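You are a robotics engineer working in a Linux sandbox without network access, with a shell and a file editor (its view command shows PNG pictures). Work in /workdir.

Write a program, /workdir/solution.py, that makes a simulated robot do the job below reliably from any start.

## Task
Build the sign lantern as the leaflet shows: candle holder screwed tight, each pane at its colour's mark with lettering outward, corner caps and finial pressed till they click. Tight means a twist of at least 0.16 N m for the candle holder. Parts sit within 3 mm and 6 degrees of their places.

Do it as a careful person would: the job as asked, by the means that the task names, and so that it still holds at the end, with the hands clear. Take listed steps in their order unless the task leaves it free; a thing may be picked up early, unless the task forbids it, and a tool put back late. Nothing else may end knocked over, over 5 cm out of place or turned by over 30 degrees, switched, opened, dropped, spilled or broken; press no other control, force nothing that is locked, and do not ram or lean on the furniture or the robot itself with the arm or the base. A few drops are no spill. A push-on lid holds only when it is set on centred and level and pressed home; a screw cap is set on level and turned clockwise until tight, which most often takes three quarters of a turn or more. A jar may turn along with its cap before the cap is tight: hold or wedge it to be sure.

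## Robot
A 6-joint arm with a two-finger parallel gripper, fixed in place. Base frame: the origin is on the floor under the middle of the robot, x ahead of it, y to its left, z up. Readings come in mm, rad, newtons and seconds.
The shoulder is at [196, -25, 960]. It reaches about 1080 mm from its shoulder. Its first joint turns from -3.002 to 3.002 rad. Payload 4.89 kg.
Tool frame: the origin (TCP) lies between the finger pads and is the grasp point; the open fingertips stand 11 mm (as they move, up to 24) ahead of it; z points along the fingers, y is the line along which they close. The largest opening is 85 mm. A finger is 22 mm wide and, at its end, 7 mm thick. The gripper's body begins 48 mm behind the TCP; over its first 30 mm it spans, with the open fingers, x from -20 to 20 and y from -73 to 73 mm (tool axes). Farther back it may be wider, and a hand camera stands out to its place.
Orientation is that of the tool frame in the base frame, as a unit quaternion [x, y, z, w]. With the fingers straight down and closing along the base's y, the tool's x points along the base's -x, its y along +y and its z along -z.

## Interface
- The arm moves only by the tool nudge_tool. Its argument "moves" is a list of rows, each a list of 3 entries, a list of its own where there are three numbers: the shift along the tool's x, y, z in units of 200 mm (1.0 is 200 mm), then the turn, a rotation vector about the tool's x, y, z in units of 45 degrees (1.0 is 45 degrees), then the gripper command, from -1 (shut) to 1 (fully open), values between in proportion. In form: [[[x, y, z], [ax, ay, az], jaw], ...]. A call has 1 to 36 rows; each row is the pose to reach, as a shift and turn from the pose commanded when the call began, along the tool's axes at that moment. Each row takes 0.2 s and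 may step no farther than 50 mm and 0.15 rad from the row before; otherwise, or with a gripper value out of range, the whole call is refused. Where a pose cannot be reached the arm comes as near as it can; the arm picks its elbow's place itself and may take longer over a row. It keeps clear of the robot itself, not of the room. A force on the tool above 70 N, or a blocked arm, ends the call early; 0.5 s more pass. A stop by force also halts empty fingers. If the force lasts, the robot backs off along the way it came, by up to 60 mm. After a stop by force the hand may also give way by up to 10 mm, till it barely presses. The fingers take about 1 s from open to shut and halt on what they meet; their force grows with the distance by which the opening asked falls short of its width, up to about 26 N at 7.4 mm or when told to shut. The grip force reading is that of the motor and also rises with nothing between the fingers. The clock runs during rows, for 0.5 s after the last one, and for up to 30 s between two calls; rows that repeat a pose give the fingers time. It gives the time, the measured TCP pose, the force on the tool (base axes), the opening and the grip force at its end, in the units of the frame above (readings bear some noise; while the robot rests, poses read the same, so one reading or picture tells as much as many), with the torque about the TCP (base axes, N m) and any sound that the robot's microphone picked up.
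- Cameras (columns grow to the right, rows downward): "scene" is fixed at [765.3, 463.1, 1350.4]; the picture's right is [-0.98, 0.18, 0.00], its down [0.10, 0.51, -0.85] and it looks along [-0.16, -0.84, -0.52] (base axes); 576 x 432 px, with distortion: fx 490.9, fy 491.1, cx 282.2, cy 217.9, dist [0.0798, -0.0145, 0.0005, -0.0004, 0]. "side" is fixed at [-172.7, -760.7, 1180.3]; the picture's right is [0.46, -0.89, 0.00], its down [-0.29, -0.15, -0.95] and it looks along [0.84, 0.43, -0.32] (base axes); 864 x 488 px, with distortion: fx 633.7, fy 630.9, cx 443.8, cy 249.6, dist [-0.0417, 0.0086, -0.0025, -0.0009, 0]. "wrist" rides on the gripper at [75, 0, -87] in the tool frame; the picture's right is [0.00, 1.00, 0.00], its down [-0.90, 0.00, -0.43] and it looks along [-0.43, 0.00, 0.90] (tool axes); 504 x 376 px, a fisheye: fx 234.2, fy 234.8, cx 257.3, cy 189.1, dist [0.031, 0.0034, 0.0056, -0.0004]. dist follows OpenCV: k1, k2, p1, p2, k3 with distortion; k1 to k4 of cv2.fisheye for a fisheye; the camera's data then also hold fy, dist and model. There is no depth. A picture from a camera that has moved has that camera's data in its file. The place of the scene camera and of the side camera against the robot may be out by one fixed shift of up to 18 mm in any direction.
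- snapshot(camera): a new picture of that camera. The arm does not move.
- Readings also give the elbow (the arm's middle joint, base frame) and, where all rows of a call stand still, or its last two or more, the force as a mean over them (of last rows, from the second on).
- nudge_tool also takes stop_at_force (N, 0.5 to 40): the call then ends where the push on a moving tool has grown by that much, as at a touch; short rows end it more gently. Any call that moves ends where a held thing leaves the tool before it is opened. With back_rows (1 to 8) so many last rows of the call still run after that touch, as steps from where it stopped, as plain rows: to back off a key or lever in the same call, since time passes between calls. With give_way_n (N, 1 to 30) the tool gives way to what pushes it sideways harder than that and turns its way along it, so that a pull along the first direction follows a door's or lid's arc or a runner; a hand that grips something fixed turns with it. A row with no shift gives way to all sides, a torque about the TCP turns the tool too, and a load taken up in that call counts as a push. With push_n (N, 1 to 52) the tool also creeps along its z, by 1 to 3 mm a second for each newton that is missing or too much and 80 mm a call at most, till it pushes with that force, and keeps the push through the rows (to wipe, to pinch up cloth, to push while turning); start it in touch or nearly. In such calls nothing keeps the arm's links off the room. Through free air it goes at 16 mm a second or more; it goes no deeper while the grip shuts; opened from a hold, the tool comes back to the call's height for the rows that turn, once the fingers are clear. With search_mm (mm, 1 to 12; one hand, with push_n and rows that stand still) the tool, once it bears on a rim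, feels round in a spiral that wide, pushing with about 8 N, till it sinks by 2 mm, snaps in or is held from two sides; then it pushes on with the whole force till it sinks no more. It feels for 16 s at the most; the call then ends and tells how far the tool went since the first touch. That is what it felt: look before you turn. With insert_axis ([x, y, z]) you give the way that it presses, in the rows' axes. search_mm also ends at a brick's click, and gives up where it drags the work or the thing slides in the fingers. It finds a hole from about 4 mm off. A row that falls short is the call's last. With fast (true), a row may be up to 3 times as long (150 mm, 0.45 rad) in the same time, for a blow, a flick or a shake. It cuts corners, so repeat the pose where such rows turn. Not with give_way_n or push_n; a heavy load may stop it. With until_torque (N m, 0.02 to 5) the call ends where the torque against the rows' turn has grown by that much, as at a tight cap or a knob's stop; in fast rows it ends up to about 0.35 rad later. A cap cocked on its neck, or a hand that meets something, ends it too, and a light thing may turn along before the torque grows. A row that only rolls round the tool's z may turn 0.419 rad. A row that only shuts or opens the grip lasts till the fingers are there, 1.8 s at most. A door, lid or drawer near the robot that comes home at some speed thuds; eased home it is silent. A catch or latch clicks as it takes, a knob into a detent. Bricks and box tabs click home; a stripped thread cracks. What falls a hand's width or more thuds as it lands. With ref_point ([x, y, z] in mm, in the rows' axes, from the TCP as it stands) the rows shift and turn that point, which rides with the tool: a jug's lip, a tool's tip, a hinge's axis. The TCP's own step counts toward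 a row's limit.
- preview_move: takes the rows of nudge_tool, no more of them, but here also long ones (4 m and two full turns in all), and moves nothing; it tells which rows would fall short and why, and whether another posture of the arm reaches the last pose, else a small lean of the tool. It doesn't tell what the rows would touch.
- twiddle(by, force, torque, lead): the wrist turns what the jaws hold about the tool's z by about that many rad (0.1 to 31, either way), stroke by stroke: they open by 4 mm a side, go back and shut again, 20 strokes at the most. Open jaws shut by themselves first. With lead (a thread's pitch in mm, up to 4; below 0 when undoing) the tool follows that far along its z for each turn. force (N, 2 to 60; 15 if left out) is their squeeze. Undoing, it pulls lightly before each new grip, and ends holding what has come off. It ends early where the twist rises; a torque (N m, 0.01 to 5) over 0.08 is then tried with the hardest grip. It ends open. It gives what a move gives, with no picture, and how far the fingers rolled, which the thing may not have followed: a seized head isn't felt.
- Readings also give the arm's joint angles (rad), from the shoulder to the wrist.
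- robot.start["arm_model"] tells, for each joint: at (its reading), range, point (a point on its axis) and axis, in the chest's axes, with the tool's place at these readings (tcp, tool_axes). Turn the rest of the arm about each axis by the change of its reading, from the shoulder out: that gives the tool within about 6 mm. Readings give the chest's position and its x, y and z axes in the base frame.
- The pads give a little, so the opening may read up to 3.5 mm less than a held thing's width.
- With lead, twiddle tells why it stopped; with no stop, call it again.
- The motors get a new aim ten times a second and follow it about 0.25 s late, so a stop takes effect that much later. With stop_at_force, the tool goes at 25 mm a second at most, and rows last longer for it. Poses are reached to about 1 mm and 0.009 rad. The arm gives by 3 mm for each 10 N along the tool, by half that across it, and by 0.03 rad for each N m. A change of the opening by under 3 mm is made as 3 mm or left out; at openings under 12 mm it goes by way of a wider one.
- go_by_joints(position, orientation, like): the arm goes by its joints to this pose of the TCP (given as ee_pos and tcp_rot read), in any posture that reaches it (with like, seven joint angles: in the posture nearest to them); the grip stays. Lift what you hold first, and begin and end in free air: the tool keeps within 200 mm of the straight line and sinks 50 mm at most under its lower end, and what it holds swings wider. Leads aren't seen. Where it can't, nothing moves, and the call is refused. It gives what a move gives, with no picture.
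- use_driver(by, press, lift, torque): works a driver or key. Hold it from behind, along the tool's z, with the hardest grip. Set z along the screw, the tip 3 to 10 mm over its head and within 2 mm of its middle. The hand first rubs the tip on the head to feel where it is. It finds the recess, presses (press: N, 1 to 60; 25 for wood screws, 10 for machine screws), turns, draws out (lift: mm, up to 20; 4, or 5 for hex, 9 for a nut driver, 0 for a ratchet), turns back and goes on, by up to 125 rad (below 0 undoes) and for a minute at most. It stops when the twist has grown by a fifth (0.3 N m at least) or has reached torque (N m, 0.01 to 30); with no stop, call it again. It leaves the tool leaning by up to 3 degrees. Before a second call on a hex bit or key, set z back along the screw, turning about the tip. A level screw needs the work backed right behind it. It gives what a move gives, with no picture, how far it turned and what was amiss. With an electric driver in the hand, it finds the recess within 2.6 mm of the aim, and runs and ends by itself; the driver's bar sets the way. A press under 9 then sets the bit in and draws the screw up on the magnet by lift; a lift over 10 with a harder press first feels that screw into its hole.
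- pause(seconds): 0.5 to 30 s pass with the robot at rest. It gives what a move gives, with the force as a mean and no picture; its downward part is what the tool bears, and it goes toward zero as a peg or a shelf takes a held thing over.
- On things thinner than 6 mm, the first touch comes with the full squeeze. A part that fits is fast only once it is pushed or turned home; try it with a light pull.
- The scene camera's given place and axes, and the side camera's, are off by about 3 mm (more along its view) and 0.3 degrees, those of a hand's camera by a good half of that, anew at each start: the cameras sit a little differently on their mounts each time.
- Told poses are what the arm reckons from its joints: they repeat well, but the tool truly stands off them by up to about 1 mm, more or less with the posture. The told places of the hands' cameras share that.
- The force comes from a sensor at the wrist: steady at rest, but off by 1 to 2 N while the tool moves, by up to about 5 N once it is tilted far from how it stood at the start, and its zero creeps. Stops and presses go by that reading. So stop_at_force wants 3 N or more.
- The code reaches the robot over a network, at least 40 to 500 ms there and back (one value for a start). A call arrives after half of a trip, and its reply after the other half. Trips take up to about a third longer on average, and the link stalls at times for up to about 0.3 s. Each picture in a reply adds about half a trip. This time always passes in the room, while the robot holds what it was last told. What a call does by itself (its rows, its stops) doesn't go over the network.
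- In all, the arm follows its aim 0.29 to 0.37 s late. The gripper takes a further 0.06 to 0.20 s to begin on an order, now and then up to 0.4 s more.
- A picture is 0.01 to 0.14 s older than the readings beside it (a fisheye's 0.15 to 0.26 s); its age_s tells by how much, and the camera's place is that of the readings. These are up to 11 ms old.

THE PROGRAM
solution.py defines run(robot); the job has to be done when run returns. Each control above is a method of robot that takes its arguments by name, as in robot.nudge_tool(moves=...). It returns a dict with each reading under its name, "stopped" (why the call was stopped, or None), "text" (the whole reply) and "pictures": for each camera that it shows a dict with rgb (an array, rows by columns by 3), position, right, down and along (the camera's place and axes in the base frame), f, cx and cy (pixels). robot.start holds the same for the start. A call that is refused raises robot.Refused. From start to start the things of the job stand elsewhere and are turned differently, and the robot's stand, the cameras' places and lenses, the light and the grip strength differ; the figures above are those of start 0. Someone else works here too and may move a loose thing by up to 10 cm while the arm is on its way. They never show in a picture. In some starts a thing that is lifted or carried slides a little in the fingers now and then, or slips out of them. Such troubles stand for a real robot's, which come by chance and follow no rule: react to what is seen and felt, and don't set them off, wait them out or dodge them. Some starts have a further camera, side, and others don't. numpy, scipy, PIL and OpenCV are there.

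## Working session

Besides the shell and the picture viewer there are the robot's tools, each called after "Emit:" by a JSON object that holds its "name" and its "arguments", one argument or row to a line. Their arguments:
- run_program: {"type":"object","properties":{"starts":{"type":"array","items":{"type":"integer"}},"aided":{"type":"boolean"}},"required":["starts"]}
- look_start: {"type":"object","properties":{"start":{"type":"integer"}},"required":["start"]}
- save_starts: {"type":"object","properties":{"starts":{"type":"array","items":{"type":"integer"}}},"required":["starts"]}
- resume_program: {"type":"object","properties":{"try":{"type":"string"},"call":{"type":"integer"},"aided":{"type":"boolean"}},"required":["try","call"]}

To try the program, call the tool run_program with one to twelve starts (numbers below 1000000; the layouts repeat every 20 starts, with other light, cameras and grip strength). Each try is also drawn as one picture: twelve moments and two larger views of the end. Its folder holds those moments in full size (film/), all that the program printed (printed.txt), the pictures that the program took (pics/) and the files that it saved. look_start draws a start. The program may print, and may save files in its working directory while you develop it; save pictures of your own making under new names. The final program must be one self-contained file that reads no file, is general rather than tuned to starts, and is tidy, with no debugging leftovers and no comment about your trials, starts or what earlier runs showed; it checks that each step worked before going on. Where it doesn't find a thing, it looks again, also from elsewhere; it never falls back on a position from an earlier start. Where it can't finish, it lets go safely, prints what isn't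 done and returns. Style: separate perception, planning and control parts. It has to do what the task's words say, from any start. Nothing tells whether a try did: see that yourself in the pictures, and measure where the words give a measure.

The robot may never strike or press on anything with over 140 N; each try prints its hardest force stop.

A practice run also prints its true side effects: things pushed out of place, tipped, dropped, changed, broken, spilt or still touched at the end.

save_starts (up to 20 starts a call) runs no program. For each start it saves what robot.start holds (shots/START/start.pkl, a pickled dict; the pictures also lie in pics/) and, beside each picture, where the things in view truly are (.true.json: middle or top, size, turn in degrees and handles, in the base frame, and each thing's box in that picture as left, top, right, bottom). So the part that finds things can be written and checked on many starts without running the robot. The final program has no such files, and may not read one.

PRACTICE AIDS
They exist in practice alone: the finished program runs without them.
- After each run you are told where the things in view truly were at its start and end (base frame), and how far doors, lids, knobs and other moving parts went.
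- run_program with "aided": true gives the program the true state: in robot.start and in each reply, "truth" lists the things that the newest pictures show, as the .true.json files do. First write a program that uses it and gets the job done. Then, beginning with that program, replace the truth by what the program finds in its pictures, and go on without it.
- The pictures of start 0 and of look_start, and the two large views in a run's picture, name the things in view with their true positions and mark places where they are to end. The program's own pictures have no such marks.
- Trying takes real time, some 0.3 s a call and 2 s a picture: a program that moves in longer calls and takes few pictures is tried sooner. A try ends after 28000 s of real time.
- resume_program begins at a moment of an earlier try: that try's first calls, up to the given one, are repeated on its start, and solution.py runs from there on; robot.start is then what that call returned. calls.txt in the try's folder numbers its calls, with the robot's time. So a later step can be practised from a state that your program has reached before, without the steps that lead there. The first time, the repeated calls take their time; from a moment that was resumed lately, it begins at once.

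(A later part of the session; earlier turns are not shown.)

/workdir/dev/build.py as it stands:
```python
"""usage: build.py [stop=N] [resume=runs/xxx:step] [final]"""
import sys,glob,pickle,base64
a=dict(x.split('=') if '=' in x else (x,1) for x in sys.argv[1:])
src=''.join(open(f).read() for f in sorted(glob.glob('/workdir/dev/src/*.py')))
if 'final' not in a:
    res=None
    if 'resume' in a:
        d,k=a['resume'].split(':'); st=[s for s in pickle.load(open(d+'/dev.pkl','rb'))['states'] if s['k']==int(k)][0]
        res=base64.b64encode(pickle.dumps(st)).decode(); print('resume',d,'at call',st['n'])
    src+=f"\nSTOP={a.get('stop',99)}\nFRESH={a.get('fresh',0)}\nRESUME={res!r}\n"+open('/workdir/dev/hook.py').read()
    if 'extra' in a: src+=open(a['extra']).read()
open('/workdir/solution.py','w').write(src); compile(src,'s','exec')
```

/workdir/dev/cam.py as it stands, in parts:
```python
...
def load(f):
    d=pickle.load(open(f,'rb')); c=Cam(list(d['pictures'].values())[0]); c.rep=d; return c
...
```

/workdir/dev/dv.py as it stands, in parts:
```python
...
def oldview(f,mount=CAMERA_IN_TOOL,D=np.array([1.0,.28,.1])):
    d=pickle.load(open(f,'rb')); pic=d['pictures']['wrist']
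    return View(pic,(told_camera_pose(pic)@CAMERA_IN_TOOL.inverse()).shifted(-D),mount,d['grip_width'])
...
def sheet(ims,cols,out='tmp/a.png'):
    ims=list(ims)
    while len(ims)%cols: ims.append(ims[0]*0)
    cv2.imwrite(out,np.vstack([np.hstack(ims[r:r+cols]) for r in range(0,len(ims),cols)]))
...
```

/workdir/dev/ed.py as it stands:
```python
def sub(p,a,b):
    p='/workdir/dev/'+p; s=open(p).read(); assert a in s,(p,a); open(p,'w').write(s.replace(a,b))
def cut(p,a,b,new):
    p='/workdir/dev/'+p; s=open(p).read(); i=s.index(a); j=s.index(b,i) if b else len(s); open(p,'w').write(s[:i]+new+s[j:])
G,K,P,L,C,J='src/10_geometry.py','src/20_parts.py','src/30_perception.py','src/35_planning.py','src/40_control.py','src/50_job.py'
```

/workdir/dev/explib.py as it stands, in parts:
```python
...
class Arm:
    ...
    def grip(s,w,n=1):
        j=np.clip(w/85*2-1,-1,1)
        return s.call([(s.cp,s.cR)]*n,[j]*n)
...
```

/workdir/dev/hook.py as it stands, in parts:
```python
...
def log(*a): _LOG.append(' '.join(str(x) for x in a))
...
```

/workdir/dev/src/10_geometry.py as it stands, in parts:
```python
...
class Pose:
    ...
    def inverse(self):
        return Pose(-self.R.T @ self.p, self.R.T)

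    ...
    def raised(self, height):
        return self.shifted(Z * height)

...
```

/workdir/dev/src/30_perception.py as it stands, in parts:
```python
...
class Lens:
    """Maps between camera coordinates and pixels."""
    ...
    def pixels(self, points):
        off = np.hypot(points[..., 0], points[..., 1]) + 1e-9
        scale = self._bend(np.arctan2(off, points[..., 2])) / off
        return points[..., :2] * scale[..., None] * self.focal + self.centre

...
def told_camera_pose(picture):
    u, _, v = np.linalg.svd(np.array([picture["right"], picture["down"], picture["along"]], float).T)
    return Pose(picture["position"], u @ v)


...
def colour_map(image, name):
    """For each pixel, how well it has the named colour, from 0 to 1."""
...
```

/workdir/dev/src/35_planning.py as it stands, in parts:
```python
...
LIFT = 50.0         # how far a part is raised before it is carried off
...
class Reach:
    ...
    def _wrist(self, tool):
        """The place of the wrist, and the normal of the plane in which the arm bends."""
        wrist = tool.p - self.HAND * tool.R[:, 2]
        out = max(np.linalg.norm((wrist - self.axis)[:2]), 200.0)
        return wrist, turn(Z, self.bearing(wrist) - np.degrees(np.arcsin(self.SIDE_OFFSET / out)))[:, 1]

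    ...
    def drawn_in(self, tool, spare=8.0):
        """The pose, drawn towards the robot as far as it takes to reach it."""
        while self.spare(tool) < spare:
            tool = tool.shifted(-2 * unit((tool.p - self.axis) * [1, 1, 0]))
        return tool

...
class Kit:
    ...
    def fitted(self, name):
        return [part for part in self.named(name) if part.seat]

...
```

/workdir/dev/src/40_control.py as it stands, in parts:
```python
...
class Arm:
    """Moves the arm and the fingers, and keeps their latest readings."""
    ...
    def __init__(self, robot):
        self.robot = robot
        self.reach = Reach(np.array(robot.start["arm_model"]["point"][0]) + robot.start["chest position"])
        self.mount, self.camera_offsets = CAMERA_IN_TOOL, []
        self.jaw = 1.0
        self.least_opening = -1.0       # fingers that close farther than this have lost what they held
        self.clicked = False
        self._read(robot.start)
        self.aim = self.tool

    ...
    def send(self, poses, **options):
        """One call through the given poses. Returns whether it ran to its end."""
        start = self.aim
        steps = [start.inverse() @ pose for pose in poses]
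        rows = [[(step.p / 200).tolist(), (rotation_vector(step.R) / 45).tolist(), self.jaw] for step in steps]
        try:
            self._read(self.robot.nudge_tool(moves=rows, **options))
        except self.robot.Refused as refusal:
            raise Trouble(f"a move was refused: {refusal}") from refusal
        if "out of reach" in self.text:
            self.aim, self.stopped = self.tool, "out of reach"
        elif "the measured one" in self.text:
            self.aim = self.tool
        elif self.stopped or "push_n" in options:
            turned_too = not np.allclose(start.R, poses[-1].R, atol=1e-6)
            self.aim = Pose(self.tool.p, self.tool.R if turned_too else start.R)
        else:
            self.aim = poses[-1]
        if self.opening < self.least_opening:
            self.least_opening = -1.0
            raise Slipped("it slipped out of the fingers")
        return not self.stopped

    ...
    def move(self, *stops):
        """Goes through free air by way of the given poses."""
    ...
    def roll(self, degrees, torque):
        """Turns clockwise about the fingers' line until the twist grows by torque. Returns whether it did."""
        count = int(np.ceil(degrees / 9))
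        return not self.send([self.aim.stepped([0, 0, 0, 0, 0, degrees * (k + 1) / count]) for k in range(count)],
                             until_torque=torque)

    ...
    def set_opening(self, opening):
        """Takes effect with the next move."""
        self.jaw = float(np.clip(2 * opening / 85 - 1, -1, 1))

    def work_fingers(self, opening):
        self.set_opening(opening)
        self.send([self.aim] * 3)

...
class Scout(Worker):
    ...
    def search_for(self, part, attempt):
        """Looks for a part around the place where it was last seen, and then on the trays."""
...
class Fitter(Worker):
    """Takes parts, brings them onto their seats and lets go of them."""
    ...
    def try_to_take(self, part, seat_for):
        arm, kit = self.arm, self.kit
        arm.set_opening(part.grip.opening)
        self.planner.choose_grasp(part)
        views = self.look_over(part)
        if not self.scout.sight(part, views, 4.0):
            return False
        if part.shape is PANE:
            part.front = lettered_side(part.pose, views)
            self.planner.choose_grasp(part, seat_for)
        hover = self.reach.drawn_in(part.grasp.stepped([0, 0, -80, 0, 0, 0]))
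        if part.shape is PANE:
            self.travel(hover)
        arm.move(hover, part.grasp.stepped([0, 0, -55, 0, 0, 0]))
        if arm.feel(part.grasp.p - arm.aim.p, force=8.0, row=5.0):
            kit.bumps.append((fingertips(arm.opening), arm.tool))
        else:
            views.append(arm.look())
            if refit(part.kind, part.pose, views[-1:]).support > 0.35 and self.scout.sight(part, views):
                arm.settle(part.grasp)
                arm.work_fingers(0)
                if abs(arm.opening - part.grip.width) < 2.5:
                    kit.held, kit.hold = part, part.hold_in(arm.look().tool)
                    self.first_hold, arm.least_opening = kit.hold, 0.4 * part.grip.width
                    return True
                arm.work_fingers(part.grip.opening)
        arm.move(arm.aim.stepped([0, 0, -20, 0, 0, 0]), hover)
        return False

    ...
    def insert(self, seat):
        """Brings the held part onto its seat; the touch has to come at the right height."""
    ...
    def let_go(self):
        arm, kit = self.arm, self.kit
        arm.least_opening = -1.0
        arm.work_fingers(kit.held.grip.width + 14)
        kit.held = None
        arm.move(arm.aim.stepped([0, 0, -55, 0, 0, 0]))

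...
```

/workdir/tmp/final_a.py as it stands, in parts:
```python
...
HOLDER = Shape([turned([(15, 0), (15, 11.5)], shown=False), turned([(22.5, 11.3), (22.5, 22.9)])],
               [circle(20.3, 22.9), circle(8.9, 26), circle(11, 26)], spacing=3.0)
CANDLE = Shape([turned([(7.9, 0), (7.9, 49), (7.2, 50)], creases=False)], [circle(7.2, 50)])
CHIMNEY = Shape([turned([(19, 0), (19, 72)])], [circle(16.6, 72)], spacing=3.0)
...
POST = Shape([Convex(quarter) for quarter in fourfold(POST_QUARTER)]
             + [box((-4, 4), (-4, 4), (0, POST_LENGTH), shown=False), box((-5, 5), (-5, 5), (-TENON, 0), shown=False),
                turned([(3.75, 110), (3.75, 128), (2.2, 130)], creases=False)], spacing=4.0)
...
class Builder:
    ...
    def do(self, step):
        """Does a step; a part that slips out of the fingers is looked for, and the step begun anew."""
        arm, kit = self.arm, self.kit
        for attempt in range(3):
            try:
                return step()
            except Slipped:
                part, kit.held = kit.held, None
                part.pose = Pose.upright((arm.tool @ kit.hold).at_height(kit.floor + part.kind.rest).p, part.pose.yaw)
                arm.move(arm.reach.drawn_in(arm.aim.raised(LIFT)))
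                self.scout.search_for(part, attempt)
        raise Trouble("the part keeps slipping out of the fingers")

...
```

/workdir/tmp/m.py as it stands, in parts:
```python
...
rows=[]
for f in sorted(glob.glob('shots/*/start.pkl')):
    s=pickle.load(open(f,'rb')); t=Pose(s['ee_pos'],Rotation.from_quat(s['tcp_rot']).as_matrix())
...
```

View /workdir/tmp/a.png

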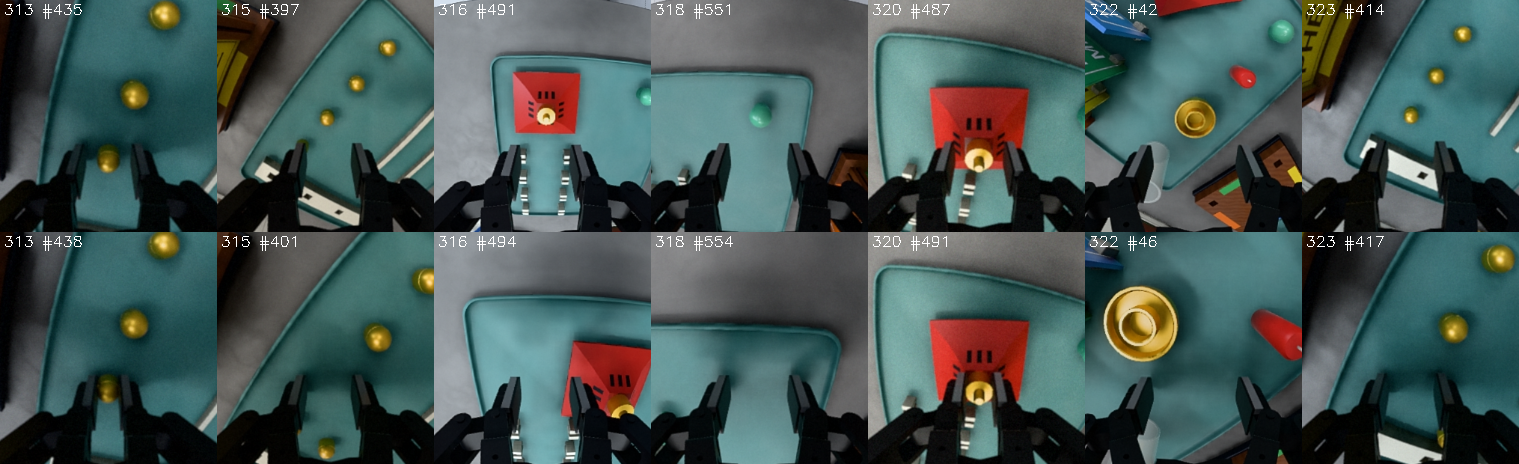

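```bash
cd /workdir; python - <<'EOF'
import cv2,numpy as np,glob,json,sys
sys.path.insert(0,'dev')
from dv import *
base={312:(601,-368),313:(569,-494),314:(565,-402),315:(577,-361),316:(571,-326),317:(527,-296),318:(624,-330),319:(558,-415),320:(657,-365),321:(542,-452),322:(666,-292),323:(607,-312)}
ims=[]
for s,b in base.items():
    im=cv2.imread(sorted(glob.glob(f'runs/025_start{s}/film/*.png'))[-1]); pic=pickle.load(open(sorted(glob.glob('shots/*/start.pkl'))[0],'rb'))['pictures']['scene']
    j=glob.glob(f'runs/025_start{s}/pics/*scene.json')
    hsv=cv2.cvtColor(im,cv2.COLOR_BGR2HSV)
    if j:
        pic=json.load(open(j[0])); u=Lens(pic).pixels(told_camera_pose(pic).inverse()@np.array([*b,840.]))
    else: u=np.array(im.shape[1::-1])/2
    c=cv2.getRectSubPix(im,(130,150),tuple(map(float,u))); c=cv2.resize(c,(254,293),interpolation=cv2.INTER_CUBIC); cv2.putText(c,str(s),(3,14),0,.5,(255,255,255),1); ims.append(c)
print(im.shape,bool(j)); sheet(ims,6)
EOF
```

```text
(400, 640, 3) True
```

View /workdir/tmp/a.png

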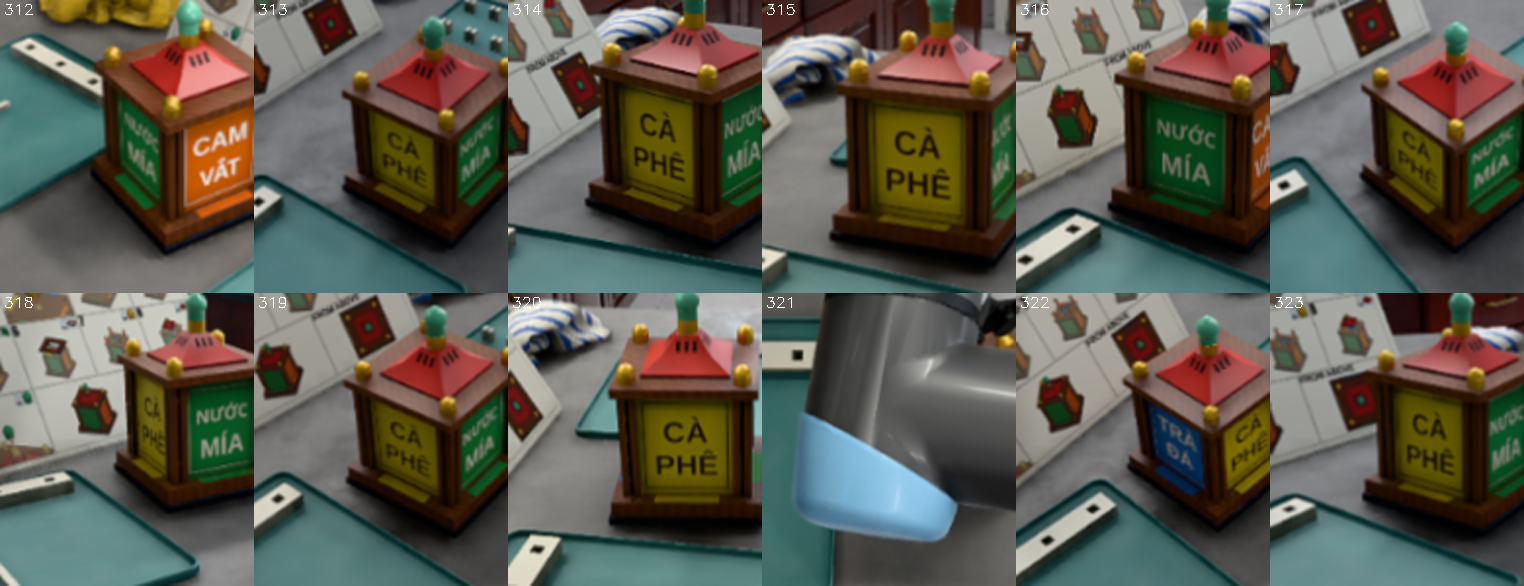

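```bash
cd /workdir; python - <<'EOF'
import cv2,numpy as np,glob,json,sys,os
sys.path.insert(0,'dev')
from dv import *
ims=[]
for s in 322,319,317,313:
    im=cv2.imread(sorted(glob.glob(f'runs/025_start{s}/film/*.png'))[-1])
    m=colour_map(im[...,::-1].astype(np.float32),'jade'); red=colour_map(im[...,::-1].astype(np.float32),'red')
    sc=cv2.blur(m,(9,9))*np.roll(cv2.blur(red,(15,9)),-32,0); y,x=np.unravel_index(sc.argmax(),sc.shape)
    c=cv2.resize(cv2.getRectSubPix(im,(50,50),(float(x),float(y+10))),(300,300),interpolation=cv2.INTER_CUBIC); cv2.putText(c,str(s),(3,14),0,.5,(255,255,255),1); ims.append(c)
for s in 322,319,317,321:
    f=sorted(glob.glob(f'runs/025_start{s}/pics/*_wrist.png'),key=lambda f:int(os.path.basename(f).split('_')[0]))[-1]
    c=cv2.resize(cv2.imread(f)[30:230,157:357],(300,300),interpolation=cv2.INTER_CUBIC); cv2.putText(c,str(s),(3,14),0,.5,(255,255,255),1); ims.append(c)
sheet(ims,4)
EOF
tail -22 runs/025_start322/calls.txt | tr '\n' ';'; echo; tail -18 runs/025_start319/calls.txt | tr '\n' ';'
```

```text
524 1268.8 s snapshot;525 1271.9 s nudge_tool;526 1275.2 s nudge_tool;527 1275.7 s snapshot;528 1277.9 s nudge_tool;529 1280.2 s nudge_tool;530 1280.5 s snapshot;531 1283.0 s nudge_tool;532 1287.9 s nudge_tool;533 1288.2 s snapshot;534 1290.6 s nudge_tool;535 1293.5 s nudge_tool;536 1293.9 s snapshot;537 1295.5 s nudge_tool;538 1297.5 s nudge_tool;539 1302.9 s nudge_tool;540 1304.8 s nudge_tool;541 1306.3 s nudge_tool;542 1308.4 s nudge_tool;543 1310.7 s nudge_tool;544 1311.1 s snapshot;545 1313.5 s nudge_tool;
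464 925.7 s nudge_tool;465 925.7 s snapshot;466 927.6 s nudge_tool;467 931.7 s nudge_tool;468 931.7 s snapshot;469 933.5 s nudge_tool;470 936.0 s nudge_tool;471 936.1 s snapshot;472 937.2 s nudge_tool;473 938.9 s nudge_tool;474 940.6 s nudge_tool;475 945.6 s nudge_tool;476 947.1 s nudge_tool;477 948.2 s nudge_tool;478 949.9 s nudge_tool;479 951.8 s nudge_tool;480 951.8 s snapshot;481 953.8 s nudge_tool;
```

View /workdir/tmp/a.png

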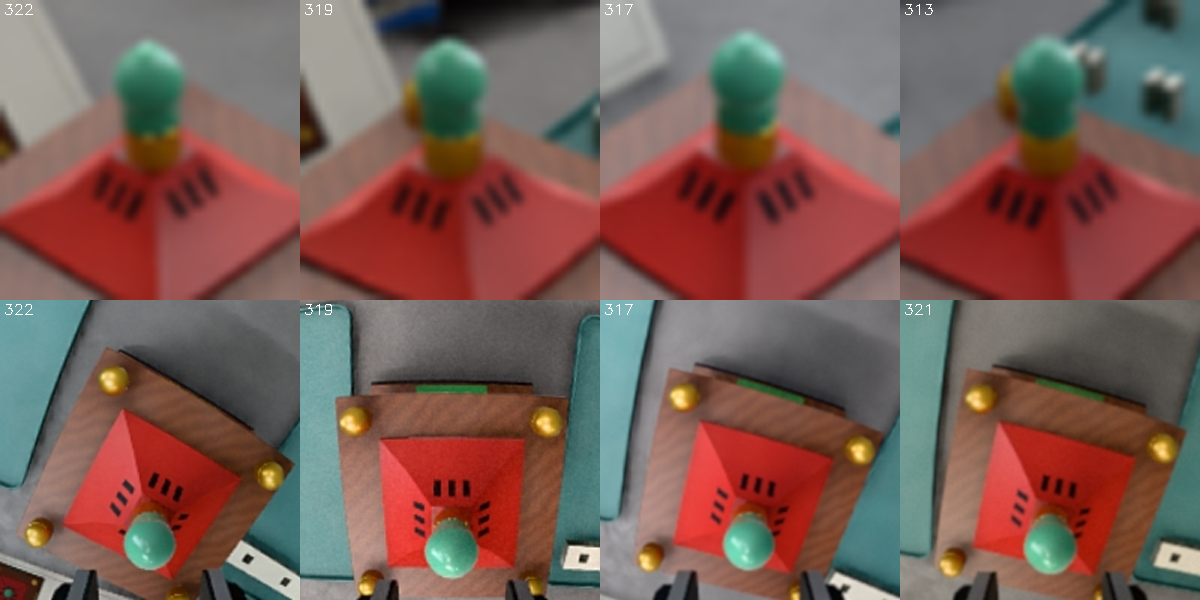

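Emit:
{"name": "run_program", "arguments": {
  "starts": [404,405,406,407,408,409,410,411]
}}

```text
start 404: the program ran to its end; ended at 1129 s after 489 calls; force stops 0; side effects: none; picture: runs/026_start404/film.png
truly, at the start (base frame, mm): sign lantern base middle [459.0, -368.0, 751.0], turned 125.0 degrees; sign candle middle [300.0, -474.0, 759.0], turned -133.0 degrees; glass chimney middle [408.0, -574.0, 770.0], turned -133.0 degrees; lantern post middle [774.0, -203.0, 807.0], turned -136.0 degrees; lantern post middle [729.0, -246.0, 807.0], turned -136.0 degrees; lantern post middle [684.0, -289.0, 807.0], turned -136.0 degrees; lantern post middle [639.0, -331.0, 807.0], turned -136.0 degrees; green lantern pane middle [261.0, -633.0, 788.0], turned -133.0 degrees; orange lantern pane middle [324.0, -691.0, 788.0], turned -133.0 degrees; blue lantern pane middle [229.0, -603.0, 788.0], turned -133.0 degrees; yellow lantern pane middle [292.0, -662.0, 788.0], turned -133.0 degrees; lantern top frame middle [627.0, -119.0, 747.0], turned -136.0 degrees; lantern roof middle [204.0, -510.0, 765.0], turned 38.0 degrees; candle holder middle [349.0, -519.0, 747.0], turned -133.0 degrees; corner cap middle [493.0, -168.0, 743.0], turned -136.0 degrees; corner cap middle [529.0, -205.0, 743.0], turned -136.0 degrees
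truly, at the end (base frame, mm): sign lantern base middle [459.0, -368.0, 751.0], turned 125.0 degrees; sign candle middle [459.0, -368.0, 800.0], turned -115.0 degrees; glass chimney middle [459.0, -369.0, 811.0], turned -115.0 degrees; lantern post middle [474.0, -292.0, 816.0], turned 125.0 degrees; lantern post middle [383.0, -354.0, 816.0], turned -146.0 degrees; lantern post middle [536.0, -383.0, 816.0], turned 126.0 degrees; lantern post middle [445.0, -445.0, 816.0], turned -146.0 degrees; green lantern pane middle [505.0, -338.0, 812.0], turned 124.0 degrees; orange lantern pane middle [429.0, -323.0, 812.0], turned -146.0 degrees; blue lantern pane middle [414.0, -400.0, 812.0], turned -56.0 degrees; yellow lantern pane middle [490.0, -414.0, 812.0], turned 34.0 degrees; lantern top frame middle [459.0, -368.0, 873.0], turned 124.0 degrees; lantern roof middle [458.0, -368.0, 902.0], turned 34.0 degrees; candle holder middle [459.0, -368.0, 774.0], turned 52.0 degrees; corner cap middle [536.0, -383.0, 888.0], turned -148.0 degrees; corner cap middle [383.0, -354.0, 888.0], turned -148.0 degrees
The lantern is built.

start 405: the program ran to its end; ended at 108 s after 39 calls; force stops 0; side effects: none; picture: runs/026_start405/film.png
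truly, at the start (base frame, mm): sign lantern base middle [569.0, -271.0, 751.0], turned -132.0 degrees; sign candle middle [409.0, -358.0, 759.0], turned -135.0 degrees; glass chimney middle [512.0, -463.0, 770.0], turned -135.0 degrees; lantern post middle [887.0, -88.0, 807.0], turned -131.0 degrees; lantern post middle [847.0, -135.0, 807.0], turned -131.0 degrees; lantern post middle [806.0, -182.0, 807.0], turned -131.0 degrees; lantern post middle [766.0, -229.0, 807.0], turned -131.0 degrees; green lantern pane middle [363.0, -515.0, 788.0], turned -135.0 degrees; orange lantern pane middle [423.0, -576.0, 788.0], turned -135.0 degrees; blue lantern pane middle [332.0, -484.0, 788.0], turned -135.0 degrees; yellow lantern pane middle [393.0, -545.0, 788.0], turned -135.0 degrees; lantern top frame middle [734.0, -18.0, 747.0], turned -131.0 degrees; lantern roof middle [275.0, -426.0, 765.0], turned -135.0 degrees; candle holder middle [456.0, -406.0, 747.0], turned -135.0 degrees; corner cap middle [605.0, -79.0, 743.0], turned -131.0 degrees; corner cap middle [645.0, -113.0, 743.0], turned -131.0 degrees
truly, at the end (base frame, mm): sign lantern base middle [569.0, -271.0, 751.0], turned -132.0 degrees; sign candle middle [409.0, -358.0, 759.0], turned -135.0 degrees; glass chimney middle [512.0, -463.0, 770.0], turned -135.0 degrees; lantern post middle [887.0, -88.0, 807.0], turned -131.0 degrees; lantern post middle [847.0, -135.0, 807.0], turned -131.0 degrees; lantern post middle [806.0, -182.0, 807.0], turned -131.0 degrees; lantern post middle [766.0, -229.0, 807.0], turned -131.0 degrees; green lantern pane middle [363.0, -515.0, 788.0], turned -135.0 degrees; orange lantern pane middle [423.0, -576.0, 788.0], turned -135.0 degrees; blue lantern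 pane middle [332.0, -484.0, 788.0], turned -135.0 degrees; yellow lantern pane middle [393.0, -545.0, 788.0], turned -135.0 degrees; lantern top frame middle [734.0, -18.0, 747.0], turned -131.0 degrees; lantern roof middle [275.0, -426.0, 765.0], turned -135.0 degrees; candle holder middle [453.0, -407.0, 747.0], turned -133.0 degrees; corner cap middle [605.0, -79.0, 743.0], turned -131.0 degrees; corner cap middle [645.0, -113.0, 743.0], turned -131.0 degrees
Stopped at candle holder: the arm was stopped: stopped in row 6: the held thing left the tool; the commanded pose is now the measured one. Not done: candle holder, candle, chimney, post 1, post 2, post 3, post 4, yellow pane, blue pane, orange pane, green pane, top frame, corner cap 1, corner cap 2, corner cap 3, corner cap 4, roof, finial.
The hand could not be taken away: it slipped out of the fingers.

start 406: the program ran to its end; ended at 1040 s after 487 calls; force stops 0; side effects: none; picture: runs/026_start406/film.png
truly, at the start (base frame, mm): sign lantern base middle [591.0, -232.0, 751.0], turned -135.0 degrees; sign candle middle [433.0, -325.0, 759.0], turned -131.0 degrees; glass chimney middle [544.0, -420.0, 770.0], turned -131.0 degrees; lantern post middle [914.0, -82.0, 807.0], turned -142.0 degrees; lantern post middle [865.0, -120.0, 807.0], turned -142.0 degrees; lantern post middle [816.0, -157.0, 807.0], turned -142.0 degrees; lantern post middle [766.0, -195.0, 807.0], turned -142.0 degrees; green lantern pane middle [399.0, -484.0, 788.0], turned -131.0 degrees; orange lantern pane middle [465.0, -540.0, 788.0], turned -131.0 degrees; blue lantern pane middle [367.0, -456.0, 788.0], turned -131.0 degrees; yellow lantern pane middle [432.0, -512.0, 788.0],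 turned -131.0 degrees; lantern top frame middle [777.0, 17.0, 747.0], turned -142.0 degrees; lantern roof middle [325.0, -385.0, 765.0], turned -106.0 degrees; candle holder middle [484.0, -368.0, 747.0], turned -131.0 degrees; corner cap middle [639.0, -17.0, 743.0], turned -142.0 degrees; corner cap middle [671.0, -58.0, 743.0], turned -142.0 degrees
truly, at the end (base frame, mm): sign lantern base middle [591.0, -232.0, 751.0], turned -135.0 degrees; sign candle middle [591.0, -232.0, 800.0], turned -114.0 degrees; glass chimney middle [591.0, -232.0, 811.0], turned -115.0 degrees; lantern post middle [591.0, -310.0, 816.0], turned 135.0 degrees; lantern post middle [590.0, -154.0, 816.0], turned 135.0 degrees; lantern post middle [513.0, -232.0, 816.0], turned -135.0 degrees; lantern post middle [669.0, -232.0, 816.0], turned 136.0 degrees; green lantern pane middle [551.0, -193.0, 812.0], turned -135.0 degrees; orange lantern pane middle [552.0, -271.0, 812.0], turned -45.0 degrees; blue lantern pane middle [630.0, -271.0, 812.0], turned 45.0 degrees; yellow lantern pane middle [630.0, -193.0, 812.0], turned 135.0 degrees; lantern top frame middle [591.0, -232.0, 873.0], turned 135.0 degrees; lantern roof middle [591.0, -233.0, 903.0], turned -135.0 degrees; candle holder middle [591.0, -232.0, 774.0], turned -17.0 degrees; corner cap middle [591.0, -310.0, 888.0], turned -134.0 degrees; corner cap middle [513.0, -232.0, 888.0], turned -173.0 degrees
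The lantern is built.

start 407: the program ran to its end; ended at 1126 s after 542 calls; force stops 0; side effects: none; picture: runs/026_start407/film.png
truly, at the start (base frame, mm): sign lantern base middle [513.0, -357.0, 751.0], turned -144.0 degrees; sign candle middle [383.0, -460.0, 759.0], turned -136.0 degrees; glass chimney middle [485.0, -565.0, 770.0], turned -136.0 degrees; lantern post middle [847.0, -206.0, 807.0], turned -135.0 degrees; lantern post middle [803.0, -250.0, 807.0], turned -135.0 degrees; lantern post middle [758.0, -294.0, 807.0], turned -135.0 degrees; lantern post middle [714.0, -337.0, 807.0], turned -135.0 degrees; green lantern pane middle [335.0, -616.0, 788.0], turned -136.0 degrees; orange lantern pane middle [395.0, -677.0, 788.0], turned -136.0 degrees; blue lantern pane middle [305.0, -585.0, 788.0], turned -136.0 degrees; yellow lantern pane middle [365.0, -647.0, 788.0], turned -136.0 degrees; lantern top frame middle [699.0, -125.0, 747.0], turned -135.0 degrees; lantern roof middle [248.0, -526.0, 765.0], turned -136.0 degrees; candle holder middle [430.0, -508.0, 747.0], turned -136.0 degrees; corner cap middle [566.0, -175.0, 743.0], turned -135.0 degrees; corner cap middle [603.0, -213.0, 743.0], turned -135.0 degrees
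truly, at the end (base frame, mm): sign lantern base middle [513.0, -357.0, 751.0], turned -144.0 degrees; sign candle middle [512.0, -357.0, 800.0], turned -115.0 degrees; glass chimney middle [512.0, -357.0, 811.0], turned -115.0 degrees; lantern post middle [590.0, -369.0, 816.0], turned 125.0 degrees; lantern post middle [501.0, -434.0, 816.0], turned 126.0 degrees; lantern post middle [436.0, -345.0, 816.0], turned -144.0 degrees; lantern post middle [525.0, -280.0, 816.0], turned 127.0 degrees; green lantern pane middle [481.0, -313.0, 812.0], turned -144.0 degrees; orange lantern pane middle [469.0, -389.0, 812.0], turned -54.0 degrees; blue lantern pane middle [545.0, -401.0, 812.0], turned 36.0 degrees; yellow lantern pane middle [558.0, -325.0, 812.0], turned 126.0 degrees; lantern top frame middle [513.0, -357.0, 873.0], turned 126.0 degrees; lantern roof middle [514.0, -357.0, 902.0], turned -143.0 degrees; candle holder middle [513.0, -357.0, 774.0], turned -3.0 degrees; corner cap middle [590.0, -369.0, 888.0], turned -146.0 degrees; corner cap middle [436.0, -345.0, 888.0], turned -156.0 degrees
The lantern is built.

start 408: the program ran to its end; ended at 1106 s after 484 calls; force stops 0; side effects: none; picture: runs/026_start408/film.png
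truly, at the start (base frame, mm): sign lantern base middle [601.0, -427.0, 751.0], turned -142.0 degrees; sign candle middle [416.0, -493.0, 759.0], turned -135.0 degrees; glass chimney middle [520.0, -597.0, 770.0], turned -135.0 degrees; lantern post middle [884.0, -236.0, 807.0], turned -135.0 degrees; lantern post middle [840.0, -280.0, 807.0], turned -135.0 degrees; lantern post middle [796.0, -324.0, 807.0], turned -135.0 degrees; lantern post middle [753.0, -367.0, 807.0], turned -135.0 degrees; green lantern pane middle [371.0, -650.0, 788.0], turned -135.0 degrees; orange lantern pane middle [431.0, -711.0, 788.0], turned -135.0 degrees; blue lantern pane middle [340.0, -620.0, 788.0], turned -135.0 degrees; yellow lantern pane middle [401.0, -681.0, 788.0], turned -135.0 degrees; lantern top frame middle [735.0, -155.0, 747.0], turned -135.0 degrees; lantern roof middle [282.0, -562.0, 765.0], turned -135.0 degrees; candle holder middle [463.0, -541.0, 747.0], turned -135.0 degrees; corner cap middle [603.0, -207.0, 743.0], turned -135.0 degrees; corner cap middle [640.0, -244.0, 743.0], turned -135.0 degrees
truly, at the end (base frame, mm): sign lantern base middle [601.0, -427.0, 751.0], turned -142.0 degrees; sign candle middle [600.0, -427.0, 800.0], turned -112.0 degrees; glass chimney middle [600.0, -428.0, 811.0], turned -127.0 degrees; lantern post middle [678.0, -436.0, 816.0], turned 129.0 degrees; lantern post middle [610.0, -350.0, 816.0], turned -141.0 degrees; lantern post middle [591.0, -504.0, 816.0], turned 127.0 degrees; lantern post middle [523.0, -417.0, 816.0], turned -144.0 degrees; green lantern pane middle [567.0, -384.0, 812.0], turned -142.0 degrees; orange lantern pane middle [557.0, -460.0, 812.0], turned -52.0 degrees; blue lantern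 pane middle [635.0, -470.0, 812.0], turned 38.0 degrees; yellow lantern pane middle [644.0, -394.0, 812.0], turned 128.0 degrees; lantern top frame middle [600.0, -427.0, 873.0], turned 128.0 degrees; lantern roof middle [600.0, -426.0, 903.0], turned -142.0 degrees; candle holder middle [601.0, -427.0, 774.0], turned 54.0 degrees; corner cap middle [678.0, -436.0, 888.0], turned -144.0 degrees; corner cap middle [523.0, -417.0, 888.0], turned -143.0 degrees
The lantern is built.

start 409: the program ran to its end; ended at 1029 s after 496 calls; force stops 0; side effects: none; picture: runs/026_start409/film.png
truly, at the start (base frame, mm): sign lantern base middle [648.0, -273.0, 751.0], turned -149.0 degrees; sign candle middle [510.0, -396.0, 759.0], turned -130.0 degrees; glass chimney middle [622.0, -491.0, 770.0], turned -130.0 degrees; lantern post middle [998.0, -133.0, 807.0], turned -136.0 degrees; lantern post middle [953.0, -176.0, 807.0], turned -136.0 degrees; lantern post middle [909.0, -220.0, 807.0], turned -136.0 degrees; lantern post middle [865.0, -263.0, 807.0], turned -136.0 degrees; green lantern pane middle [478.0, -556.0, 788.0], turned -130.0 degrees; orange lantern pane middle [543.0, -612.0, 788.0], turned -130.0 degrees; blue lantern pane middle [445.0, -529.0, 788.0], turned -130.0 degrees; yellow lantern pane middle [510.0, -584.0, 788.0], turned -130.0 degrees; lantern top frame middle [850.0, -51.0, 747.0], turned -136.0 degrees; lantern roof middle [402.0, -452.0, 765.0], turned -22.0 degrees; candle holder middle [561.0, -439.0, 747.0], turned -130.0 degrees; corner cap middle [717.0, -101.0, 743.0], turned -136.0 degrees; corner cap middle [754.0, -138.0, 743.0], turned -136.0 degrees
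truly, at the end (base frame, mm): sign lantern base middle [648.0, -273.0, 751.0], turned -149.0 degrees; sign candle middle [648.0, -273.0, 800.0], turned -113.0 degrees; glass chimney middle [647.0, -272.0, 811.0], turned -114.0 degrees; lantern post middle [630.0, -348.0, 816.0], turned -149.0 degrees; lantern post middle [573.0, -254.0, 816.0], turned -150.0 degrees; lantern post middle [667.0, -197.0, 816.0], turned 123.0 degrees; lantern post middle [724.0, -291.0, 816.0], turned 121.0 degrees; green lantern pane middle [620.0, -226.0, 812.0], turned -149.0 degrees; orange lantern pane middle [601.0, -301.0, 812.0], turned -59.0 degrees; blue lantern pane middle [677.0, -320.0, 812.0], turned 31.0 degrees; yellow lantern pane middle [696.0, -244.0, 812.0], turned 121.0 degrees; lantern top frame middle [648.0, -272.0, 873.0], turned 121.0 degrees; lantern roof middle [647.0, -273.0, 903.0], turned -59.0 degrees; candle holder middle [648.0, -273.0, 774.0], turned 72.0 degrees; corner cap middle [630.0, -348.0, 888.0], turned -135.0 degrees; corner cap middle [573.0, -254.0, 888.0], turned -149.0 degrees
The lantern is built.

start 410: the program ran to its end; ended at 1059 s after 476 calls; force stops 0; side effects: none; picture: runs/026_start410/film.png
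truly, at the start (base frame, mm): sign lantern base middle [720.0, -346.0, 751.0], turned -57.0 degrees; sign candle middle [557.0, -423.0, 759.0], turned -135.0 degrees; glass chimney middle [661.0, -527.0, 770.0], turned -135.0 degrees; lantern post middle [1033.0, -165.0, 807.0], turned -136.0 degrees; lantern post middle [988.0, -208.0, 807.0], turned -136.0 degrees; lantern post middle [943.0, -250.0, 807.0], turned -136.0 degrees; lantern post middle [899.0, -293.0, 807.0], turned -136.0 degrees; green lantern pane middle [512.0, -579.0, 788.0], turned -135.0 degrees; orange lantern pane middle [573.0, -640.0, 788.0], turned -135.0 degrees; blue lantern pane middle [482.0, -549.0, 788.0], turned -135.0 degrees; yellow lantern pane middle [542.0, -610.0, 788.0], turned -135.0 degrees; lantern top frame middle [887.0, -81.0, 747.0], turned -136.0 degrees; lantern roof middle [424.0, -491.0, 765.0], turned -135.0 degrees; candle holder middle [605.0, -470.0, 747.0], turned -135.0 degrees; corner cap middle [753.0, -129.0, 743.0], turned -136.0 degrees; corner cap middle [789.0, -167.0, 743.0], turned -136.0 degrees
truly, at the end (base frame, mm): sign lantern base middle [720.0, -347.0, 751.0], turned -57.0 degrees; sign candle middle [719.0, -346.0, 800.0], turned -104.0 degrees; glass chimney middle [719.0, -347.0, 811.0], turned -118.0 degrees; lantern post middle [644.0, -330.0, 816.0], turned -147.0 degrees; lantern post middle [703.0, -422.0, 816.0], turned -146.0 degrees; lantern post middle [736.0, -270.0, 816.0], turned -146.0 degrees; lantern post middle [795.0, -363.0, 816.0], turned 123.0 degrees; green lantern pane middle [673.0, -376.0, 812.0], turned -57.0 degrees; orange lantern pane middle [749.0, -393.0, 812.0], turned 33.0 degrees; blue lantern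 pane middle [766.0, -317.0, 812.0], turned 123.0 degrees; yellow lantern pane middle [690.0, -301.0, 812.0], turned -148.0 degrees; lantern top frame middle [720.0, -346.0, 873.0], turned 123.0 degrees; lantern roof middle [719.0, -346.0, 902.0], turned -148.0 degrees; candle holder middle [720.0, -347.0, 774.0], turned 14.0 degrees; corner cap middle [796.0, -363.0, 888.0], turned -134.0 degrees; corner cap middle [644.0, -330.0, 888.0], turned -149.0 degrees
The lantern is built.

start 411: the program ran to its end; ended at 987 s after 489 calls; force stops 0; side effects: none; picture: runs/026_start411/film.png
truly, at the start (base frame, mm): sign lantern base middle [556.0, -326.0, 751.0], turned 57.0 degrees; sign candle middle [400.0, -431.0, 759.0], turned -132.0 degrees; glass chimney middle [509.0, -530.0, 770.0], turned -132.0 degrees; lantern post middle [883.0, -169.0, 807.0], turned -136.0 degrees; lantern post middle [838.0, -212.0, 807.0], turned -136.0 degrees; lantern post middle [794.0, -255.0, 807.0], turned -136.0 degrees; lantern post middle [749.0, -298.0, 807.0], turned -136.0 degrees; green lantern pane middle [363.0, -590.0, 788.0], turned -132.0 degrees; orange lantern pane middle [426.0, -648.0, 788.0], turned -132.0 degrees; blue lantern pane middle [331.0, -562.0, 788.0], turned -132.0 degrees; yellow lantern pane middle [395.0, -619.0, 788.0], turned -132.0 degrees; lantern top frame middle [736.0, -86.0, 747.0], turned -136.0 degrees; lantern roof middle [270.0, -507.0, 765.0], turned -132.0 degrees; candle holder middle [450.0, -476.0, 747.0], turned -132.0 degrees; corner cap middle [603.0, -135.0, 743.0], turned -136.0 degrees; corner cap middle [639.0, -172.0, 743.0], turned -136.0 degrees
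truly, at the end (base frame, mm): sign lantern base middle [556.0, -326.0, 751.0], turned 57.0 degrees; sign candle middle [556.0, -326.0, 800.0], turned -121.0 degrees; glass chimney middle [556.0, -327.0, 811.0], turned -121.0 degrees; lantern post middle [480.0, -342.0, 816.0], turned -124.0 degrees; lantern post middle [632.0, -311.0, 816.0], turned 147.0 degrees; lantern post middle [572.0, -403.0, 816.0], turned 147.0 degrees; lantern post middle [541.0, -250.0, 816.0], turned -123.0 degrees; green lantern pane middle [602.0, -357.0, 812.0], turned 56.0 degrees; orange lantern pane middle [587.0, -281.0, 812.0], turned 146.0 degrees; blue lantern pane middle [511.0, -296.0, 812.0], turned -123.0 degrees; yellow lantern pane middle [526.0, -373.0, 812.0], turned -33.0 degrees; lantern top frame middle [556.0, -326.0, 873.0], turned 146.0 degrees; lantern roof middle [557.0, -327.0, 902.0], turned -124.0 degrees; candle holder middle [556.0, -326.0, 774.0], turned 43.0 degrees; corner cap middle [632.0, -311.0, 888.0], turned -126.0 degrees; corner cap middle [480.0, -342.0, 888.0], turned -154.0 degrees
The lantern is built.
```

```bash
cd /workdir; for f in $(grep -l "left the tool" runs/0*/log.txt); do echo $f; grep -B3 -A1 "left the tool" $f | grep -v LOOK | sed -E 's/ r=[^ ]+//; s/T=\[[^]]*\]//; s/; the commanded.*//' | cut -c1-190 | head -8; done 2>&1 | head -60; tail -5 runs/026_start405/calls.txt
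```

```text
runs/016_start27/log.txt
#373 take.move n=6  t=758.5 p=[736.4, -163.9, 810.7] F=[1.0, 0.8, -0.4]  w=32.1/29.4 
    took lean 0
#374 travel.move n=24  t=760.2 p=[736.7, -163.9, 930.9] F=[0.9, 1.3, -0.1]  w=0.0/24.1 stopped in row 6: the held thing left the tool
#375 do.move n=6  t=762.1 p=[736.4, -163.5, 981.0] F=[1.1, 1.4, 0.3]  w=0.0/24.0 
runs/016_start34/log.txt
#35 settle.move n=5  t=82.6 p=[464.5, -540.9, 760.1] F=[-0.3, 0.5, -0.3]  w=63.1/0.0 
#36 try_to_take.work_fingers n=3  t=84.5 p=[464.8, -541.3, 760.4] F=[0.0, 0.3, 0.8]  w=43.7/41.1 mean force: [-0.1, 0.36, 0.42]
#38 take.move n=6  t=86.1 p=[464.8, -541.4, 809.5] F=[0.7, -0.5, -1.0]  w=5.3/2.2 stopped in row 6: the held thing left the tool
#39 do.move n=6  t=88.0 p=[464.6, -541.2, 859.8] F=[0.1, -0.3, -1.5]  w=0.0/33.9 
runs/017_start50/log.txt
#236 settle.move n=5  t=491.1 p=[540.7, -610.3, 827.8] F=[0.0, 0.0, 0.3]  w=16.0/0.1 
#237 try_to_take.work_fingers n=3  t=492.8 p=[541.0, -610.4, 827.8] F=[1.5, -3.1, 0.5]  w=2.7/26.2 mean force: [0.97, -1.94, 0.36]
#239 take.move n=6  t=494.7 p=[541.1, -609.5, 877.6] F=[0.3, -0.5, -0.7]  w=0.0/25.1 stopped in row 6: the held thing left the tool
#240 do.move n=6  t=496.6 p=[541.1, -609.5, 927.6] F=[-0.1, -0.5, 0.0]  w=0.0/23.9 
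runs/022_start57/log.txt
    fit PANE [ 322.6 -551.1  733. ] yaw 51.9 tilt 0.2 sup 0.92/469 d=[0.09, -0.04, -0.0] -0.  0.]
#394 try_to_take.work_fingers n=3  t=835.0 p=[323.2, -551.0, 827.7] F=[-0.9, -1.2, -1.1]  w=2.7/21.2 mean force: [-0.58, -1.41, -1.19]
#396 take.move n=6  t=836.7 p=[323.3, -550.9, 878.5] F=[-0.8, -1.8, -1.8]  w=0.0/21.0 stopped in row 6: the held thing left the tool
#397 do.move n=6  t=838.6 p=[323.2, -550.5, 928.6] F=[-0.8, -0.7, -1.2]  w=0.0/20.8 
35 100.3 s nudge_tool
36 102.6 s nudge_tool
37 103.2 s snapshot
38 105.6 s nudge_tool
39 107.9 s nudge_tool
```

```bash
cd /workdir; cat > tmp/e.py <<'EOF'
import sys; sys.path.insert(0,'/workdir/dev')
from ed import *
sub(C,"self.least_opening = -1.0       # fingers that close farther than this have lost what they held","self.least_opening = None       # while a part is held: fingers that close farther than this have lost it")
sub(C,'''        if self.opening < self.least_opening:
            self.least_opening = -1.0
''','''        if self.least_opening and (self.opening < self.least_opening or "left the tool" in self.text):
            self.least_opening = None
''')
sub(C,"arm.least_opening = -1.0","arm.least_opening = None")
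sub(C,"0.4 * part.grip.width","0.5 * part.grip.width")
sub(J,'''                arm.move(arm.reach.drawn_in(arm.aim.raised(LIFT)))
                self.scout.search_for(part, attempt)''','''                arm.work_fingers(part.grip.opening)     # they may have caught it again by its very top
                arm.move(arm.reach.drawn_in(arm.aim.raised(LIFT)))
                self.scout.search_for(part, attempt)''')
EOF
python tmp/e.py; grep -n "least_opening" dev/src/*.py | cut -c1-150; cat > dev/x_drop2.py <<'EOF'
_take = Fitter.take; _dropped = set()
def _t(self, part, seat_for=None):
    arm = self.arm; first = id(part) not in _dropped; _dropped.add(id(part)); n = len(self.kit.fitted(part.kind.name))
    _take(self, part, seat_for)
    if first and part.shape is HOLDER:
        log('NOTE staged text'); arm.move(arm.aim.raised(-35)); arm.work_fingers(part.grip.width + 4); arm.set_opening(0)
        rd = Arm._read
        def once(a, reply):
            Arm._read = rd; rd(a, dict(reply, grip_width=30.0, stopped='stopped in row 6: the held thing left the tool', text=reply['text'] + '\nstopped in row 6: the held thing left the tool; the commanded pose is now the measured one'))
        Arm._read = once; arm.send([arm.aim.raised(20), arm.aim.raised(35)])
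    elif first and part.shape in (POST, CHIMNEY, CANDLE):
        h = (50, 45, 50, 45)[n]; log(f'NOTE staged drop {h:.0f}'); arm.move(arm.aim.raised(h - LIFT))
        arm.work_fingers(part.grip.width + 3); arm.work_fingers(0); arm.move(arm.aim.raised(LIFT))
Fitter.take = _t
EOF
python dev/build.py stop=8 extra=dev/x_drop2.py
```

```text
dev/src/40_control.py:23:        self.least_opening = None       # while a part is held: fingers that close farther than this have lost it
dev/src/40_control.py:53:        if self.least_opening and (self.opening < self.least_opening or "left the tool" in self.text):
dev/src/40_control.py:54:            self.least_opening = None
dev/src/40_control.py:344:                    self.first_hold, arm.least_opening = kit.hold, 0.5 * part.grip.width
dev/src/40_control.py:437:        arm.least_opening = None
```

Emit:
{"name": "run_program", "arguments": {
  "starts": [405,404]
}}

```text
start 405: the program ran to its end; ended at 951 s after 357 calls; force stops 0; side effects: none; picture: runs/027_start405/film.png
truly, at the start (base frame, mm): sign lantern base middle [569.0, -271.0, 751.0], turned -132.0 degrees; sign candle middle [409.0, -358.0, 759.0], turned -135.0 degrees; glass chimney middle [512.0, -463.0, 770.0], turned -135.0 degrees; lantern post middle [887.0, -88.0, 807.0], turned -131.0 degrees; lantern post middle [847.0, -135.0, 807.0], turned -131.0 degrees; lantern post middle [806.0, -182.0, 807.0], turned -131.0 degrees; lantern post middle [766.0, -229.0, 807.0], turned -131.0 degrees; green lantern pane middle [363.0, -515.0, 788.0], turned -135.0 degrees; orange lantern pane middle [423.0, -576.0, 788.0], turned -135.0 degrees; blue lantern pane middle [332.0, -484.0, 788.0], turned -135.0 degrees;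 yellow lantern pane middle [393.0, -545.0, 788.0], turned -135.0 degrees; lantern top frame middle [734.0, -18.0, 747.0], turned -131.0 degrees; lantern roof middle [275.0, -426.0, 765.0], turned -135.0 degrees; candle holder middle [456.0, -406.0, 747.0], turned -135.0 degrees; corner cap middle [605.0, -79.0, 743.0], turned -131.0 degrees; corner cap middle [645.0, -113.0, 743.0], turned -131.0 degrees
truly, at the end (base frame, mm): sign lantern base middle [569.0, -271.0, 751.0], turned -132.0 degrees; sign candle middle [568.0, -271.0, 800.0], turned -117.0 degrees; glass chimney middle [568.0, -272.0, 811.0], turned -117.0 degrees; lantern post middle [646.0, -267.0, 816.0], turned 139.0 degrees; lantern post middle [847.0, -135.0, 807.0], turned -131.0 degrees; lantern post middle [806.0, -182.0, 807.0], turned -131.0 degrees; lantern post middle [573.0, -349.0, 816.0], turned 138.0 degrees; green lantern pane middle [363.0, -515.0, 788.0], turned -135.0 degrees; orange lantern pane middle [423.0, -576.0, 788.0], turned -135.0 degrees; blue lantern pane middle [332.0, -484.0, 788.0], turned -135.0 degrees; yellow lantern pane middle [393.0, -545.0, 788.0], turned -135.0 degrees; lantern top frame middle [734.0, -18.0, 747.0], turned -131.0 degrees; lantern roof middle [275.0, -426.0, 765.0], turned -135.0 degrees; candle holder middle [569.0, -271.0, 774.0], turned 63.0 degrees; corner cap middle [605.0, -79.0, 743.0], turned -131.0 degrees; corner cap middle [645.0, -113.0, 743.0], turned -131.0 degrees
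Stopped at post 2: the post could not be taken. Not done: post 2, post 3, post 4.

start 404: the program ran to its end; ended at 945 s after 389 calls; force stops 0; side effects: none; picture: runs/027_start404/film.png
truly, at the start (base frame, mm): sign lantern base middle [459.0, -368.0, 751.0], turned 125.0 degrees; sign candle middle [300.0, -474.0, 759.0], turned -133.0 degrees; glass chimney middle [408.0, -574.0, 770.0], turned -133.0 degrees; lantern post middle [774.0, -203.0, 807.0], turned -136.0 degrees; lantern post middle [729.0, -246.0, 807.0], turned -136.0 degrees; lantern post middle [684.0, -289.0, 807.0], turned -136.0 degrees; lantern post middle [639.0, -331.0, 807.0], turned -136.0 degrees; green lantern pane middle [261.0, -633.0, 788.0], turned -133.0 degrees; orange lantern pane middle [324.0, -691.0, 788.0], turned -133.0 degrees; blue lantern pane middle [229.0, -603.0, 788.0], turned -133.0 degrees; yellow lantern pane middle [292.0, -662.0, 788.0], turned -133.0 degrees; lantern top frame middle [627.0, -119.0, 747.0], turned -136.0 degrees; lantern roof middle [204.0, -510.0, 765.0], turned 38.0 degrees; candle holder middle [349.0, -519.0, 747.0], turned -133.0 degrees; corner cap middle [493.0, -168.0, 743.0], turned -136.0 degrees; corner cap middle [529.0, -205.0, 743.0], turned -136.0 degrees
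truly, at the end (base frame, mm): sign lantern base middle [459.0, -368.0, 751.0], turned 125.0 degrees; sign candle middle [459.0, -368.0, 800.0], turned -119.0 degrees; glass chimney middle [459.0, -369.0, 811.0], turned -117.0 degrees; lantern post middle [536.0, -383.0, 816.0], turned 124.0 degrees; lantern post middle [729.0, -246.0, 807.0], turned -136.0 degrees; lantern post middle [684.0, -289.0, 807.0], turned -136.0 degrees; lantern post middle [499.0, -509.0, 750.0], turned -49.0 degrees; green lantern pane middle [261.0, -633.0, 788.0], turned -133.0 degrees; orange lantern pane middle [324.0, -691.0, 788.0], turned -133.0 degrees; blue lantern pane middle [229.0, -603.0, 788.0], turned -133.0 degrees; yellow lantern pane middle [292.0, -662.0, 788.0], turned -133.0 degrees; lantern top frame middle [627.0, -119.0, 747.0], turned -136.0 degrees; lantern roof middle [204.0, -510.0, 765.0], turned 38.0 degrees; candle holder middle [459.0, -368.0, 774.0], turned 41.0 degrees; corner cap middle [493.0, -168.0, 743.0], turned -136.0 degrees; corner cap middle [529.0, -205.0, 743.0], turned -136.0 degrees
Stopped at post 2: the post could not be taken. Not done: post 2, post 3, post 4.
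```

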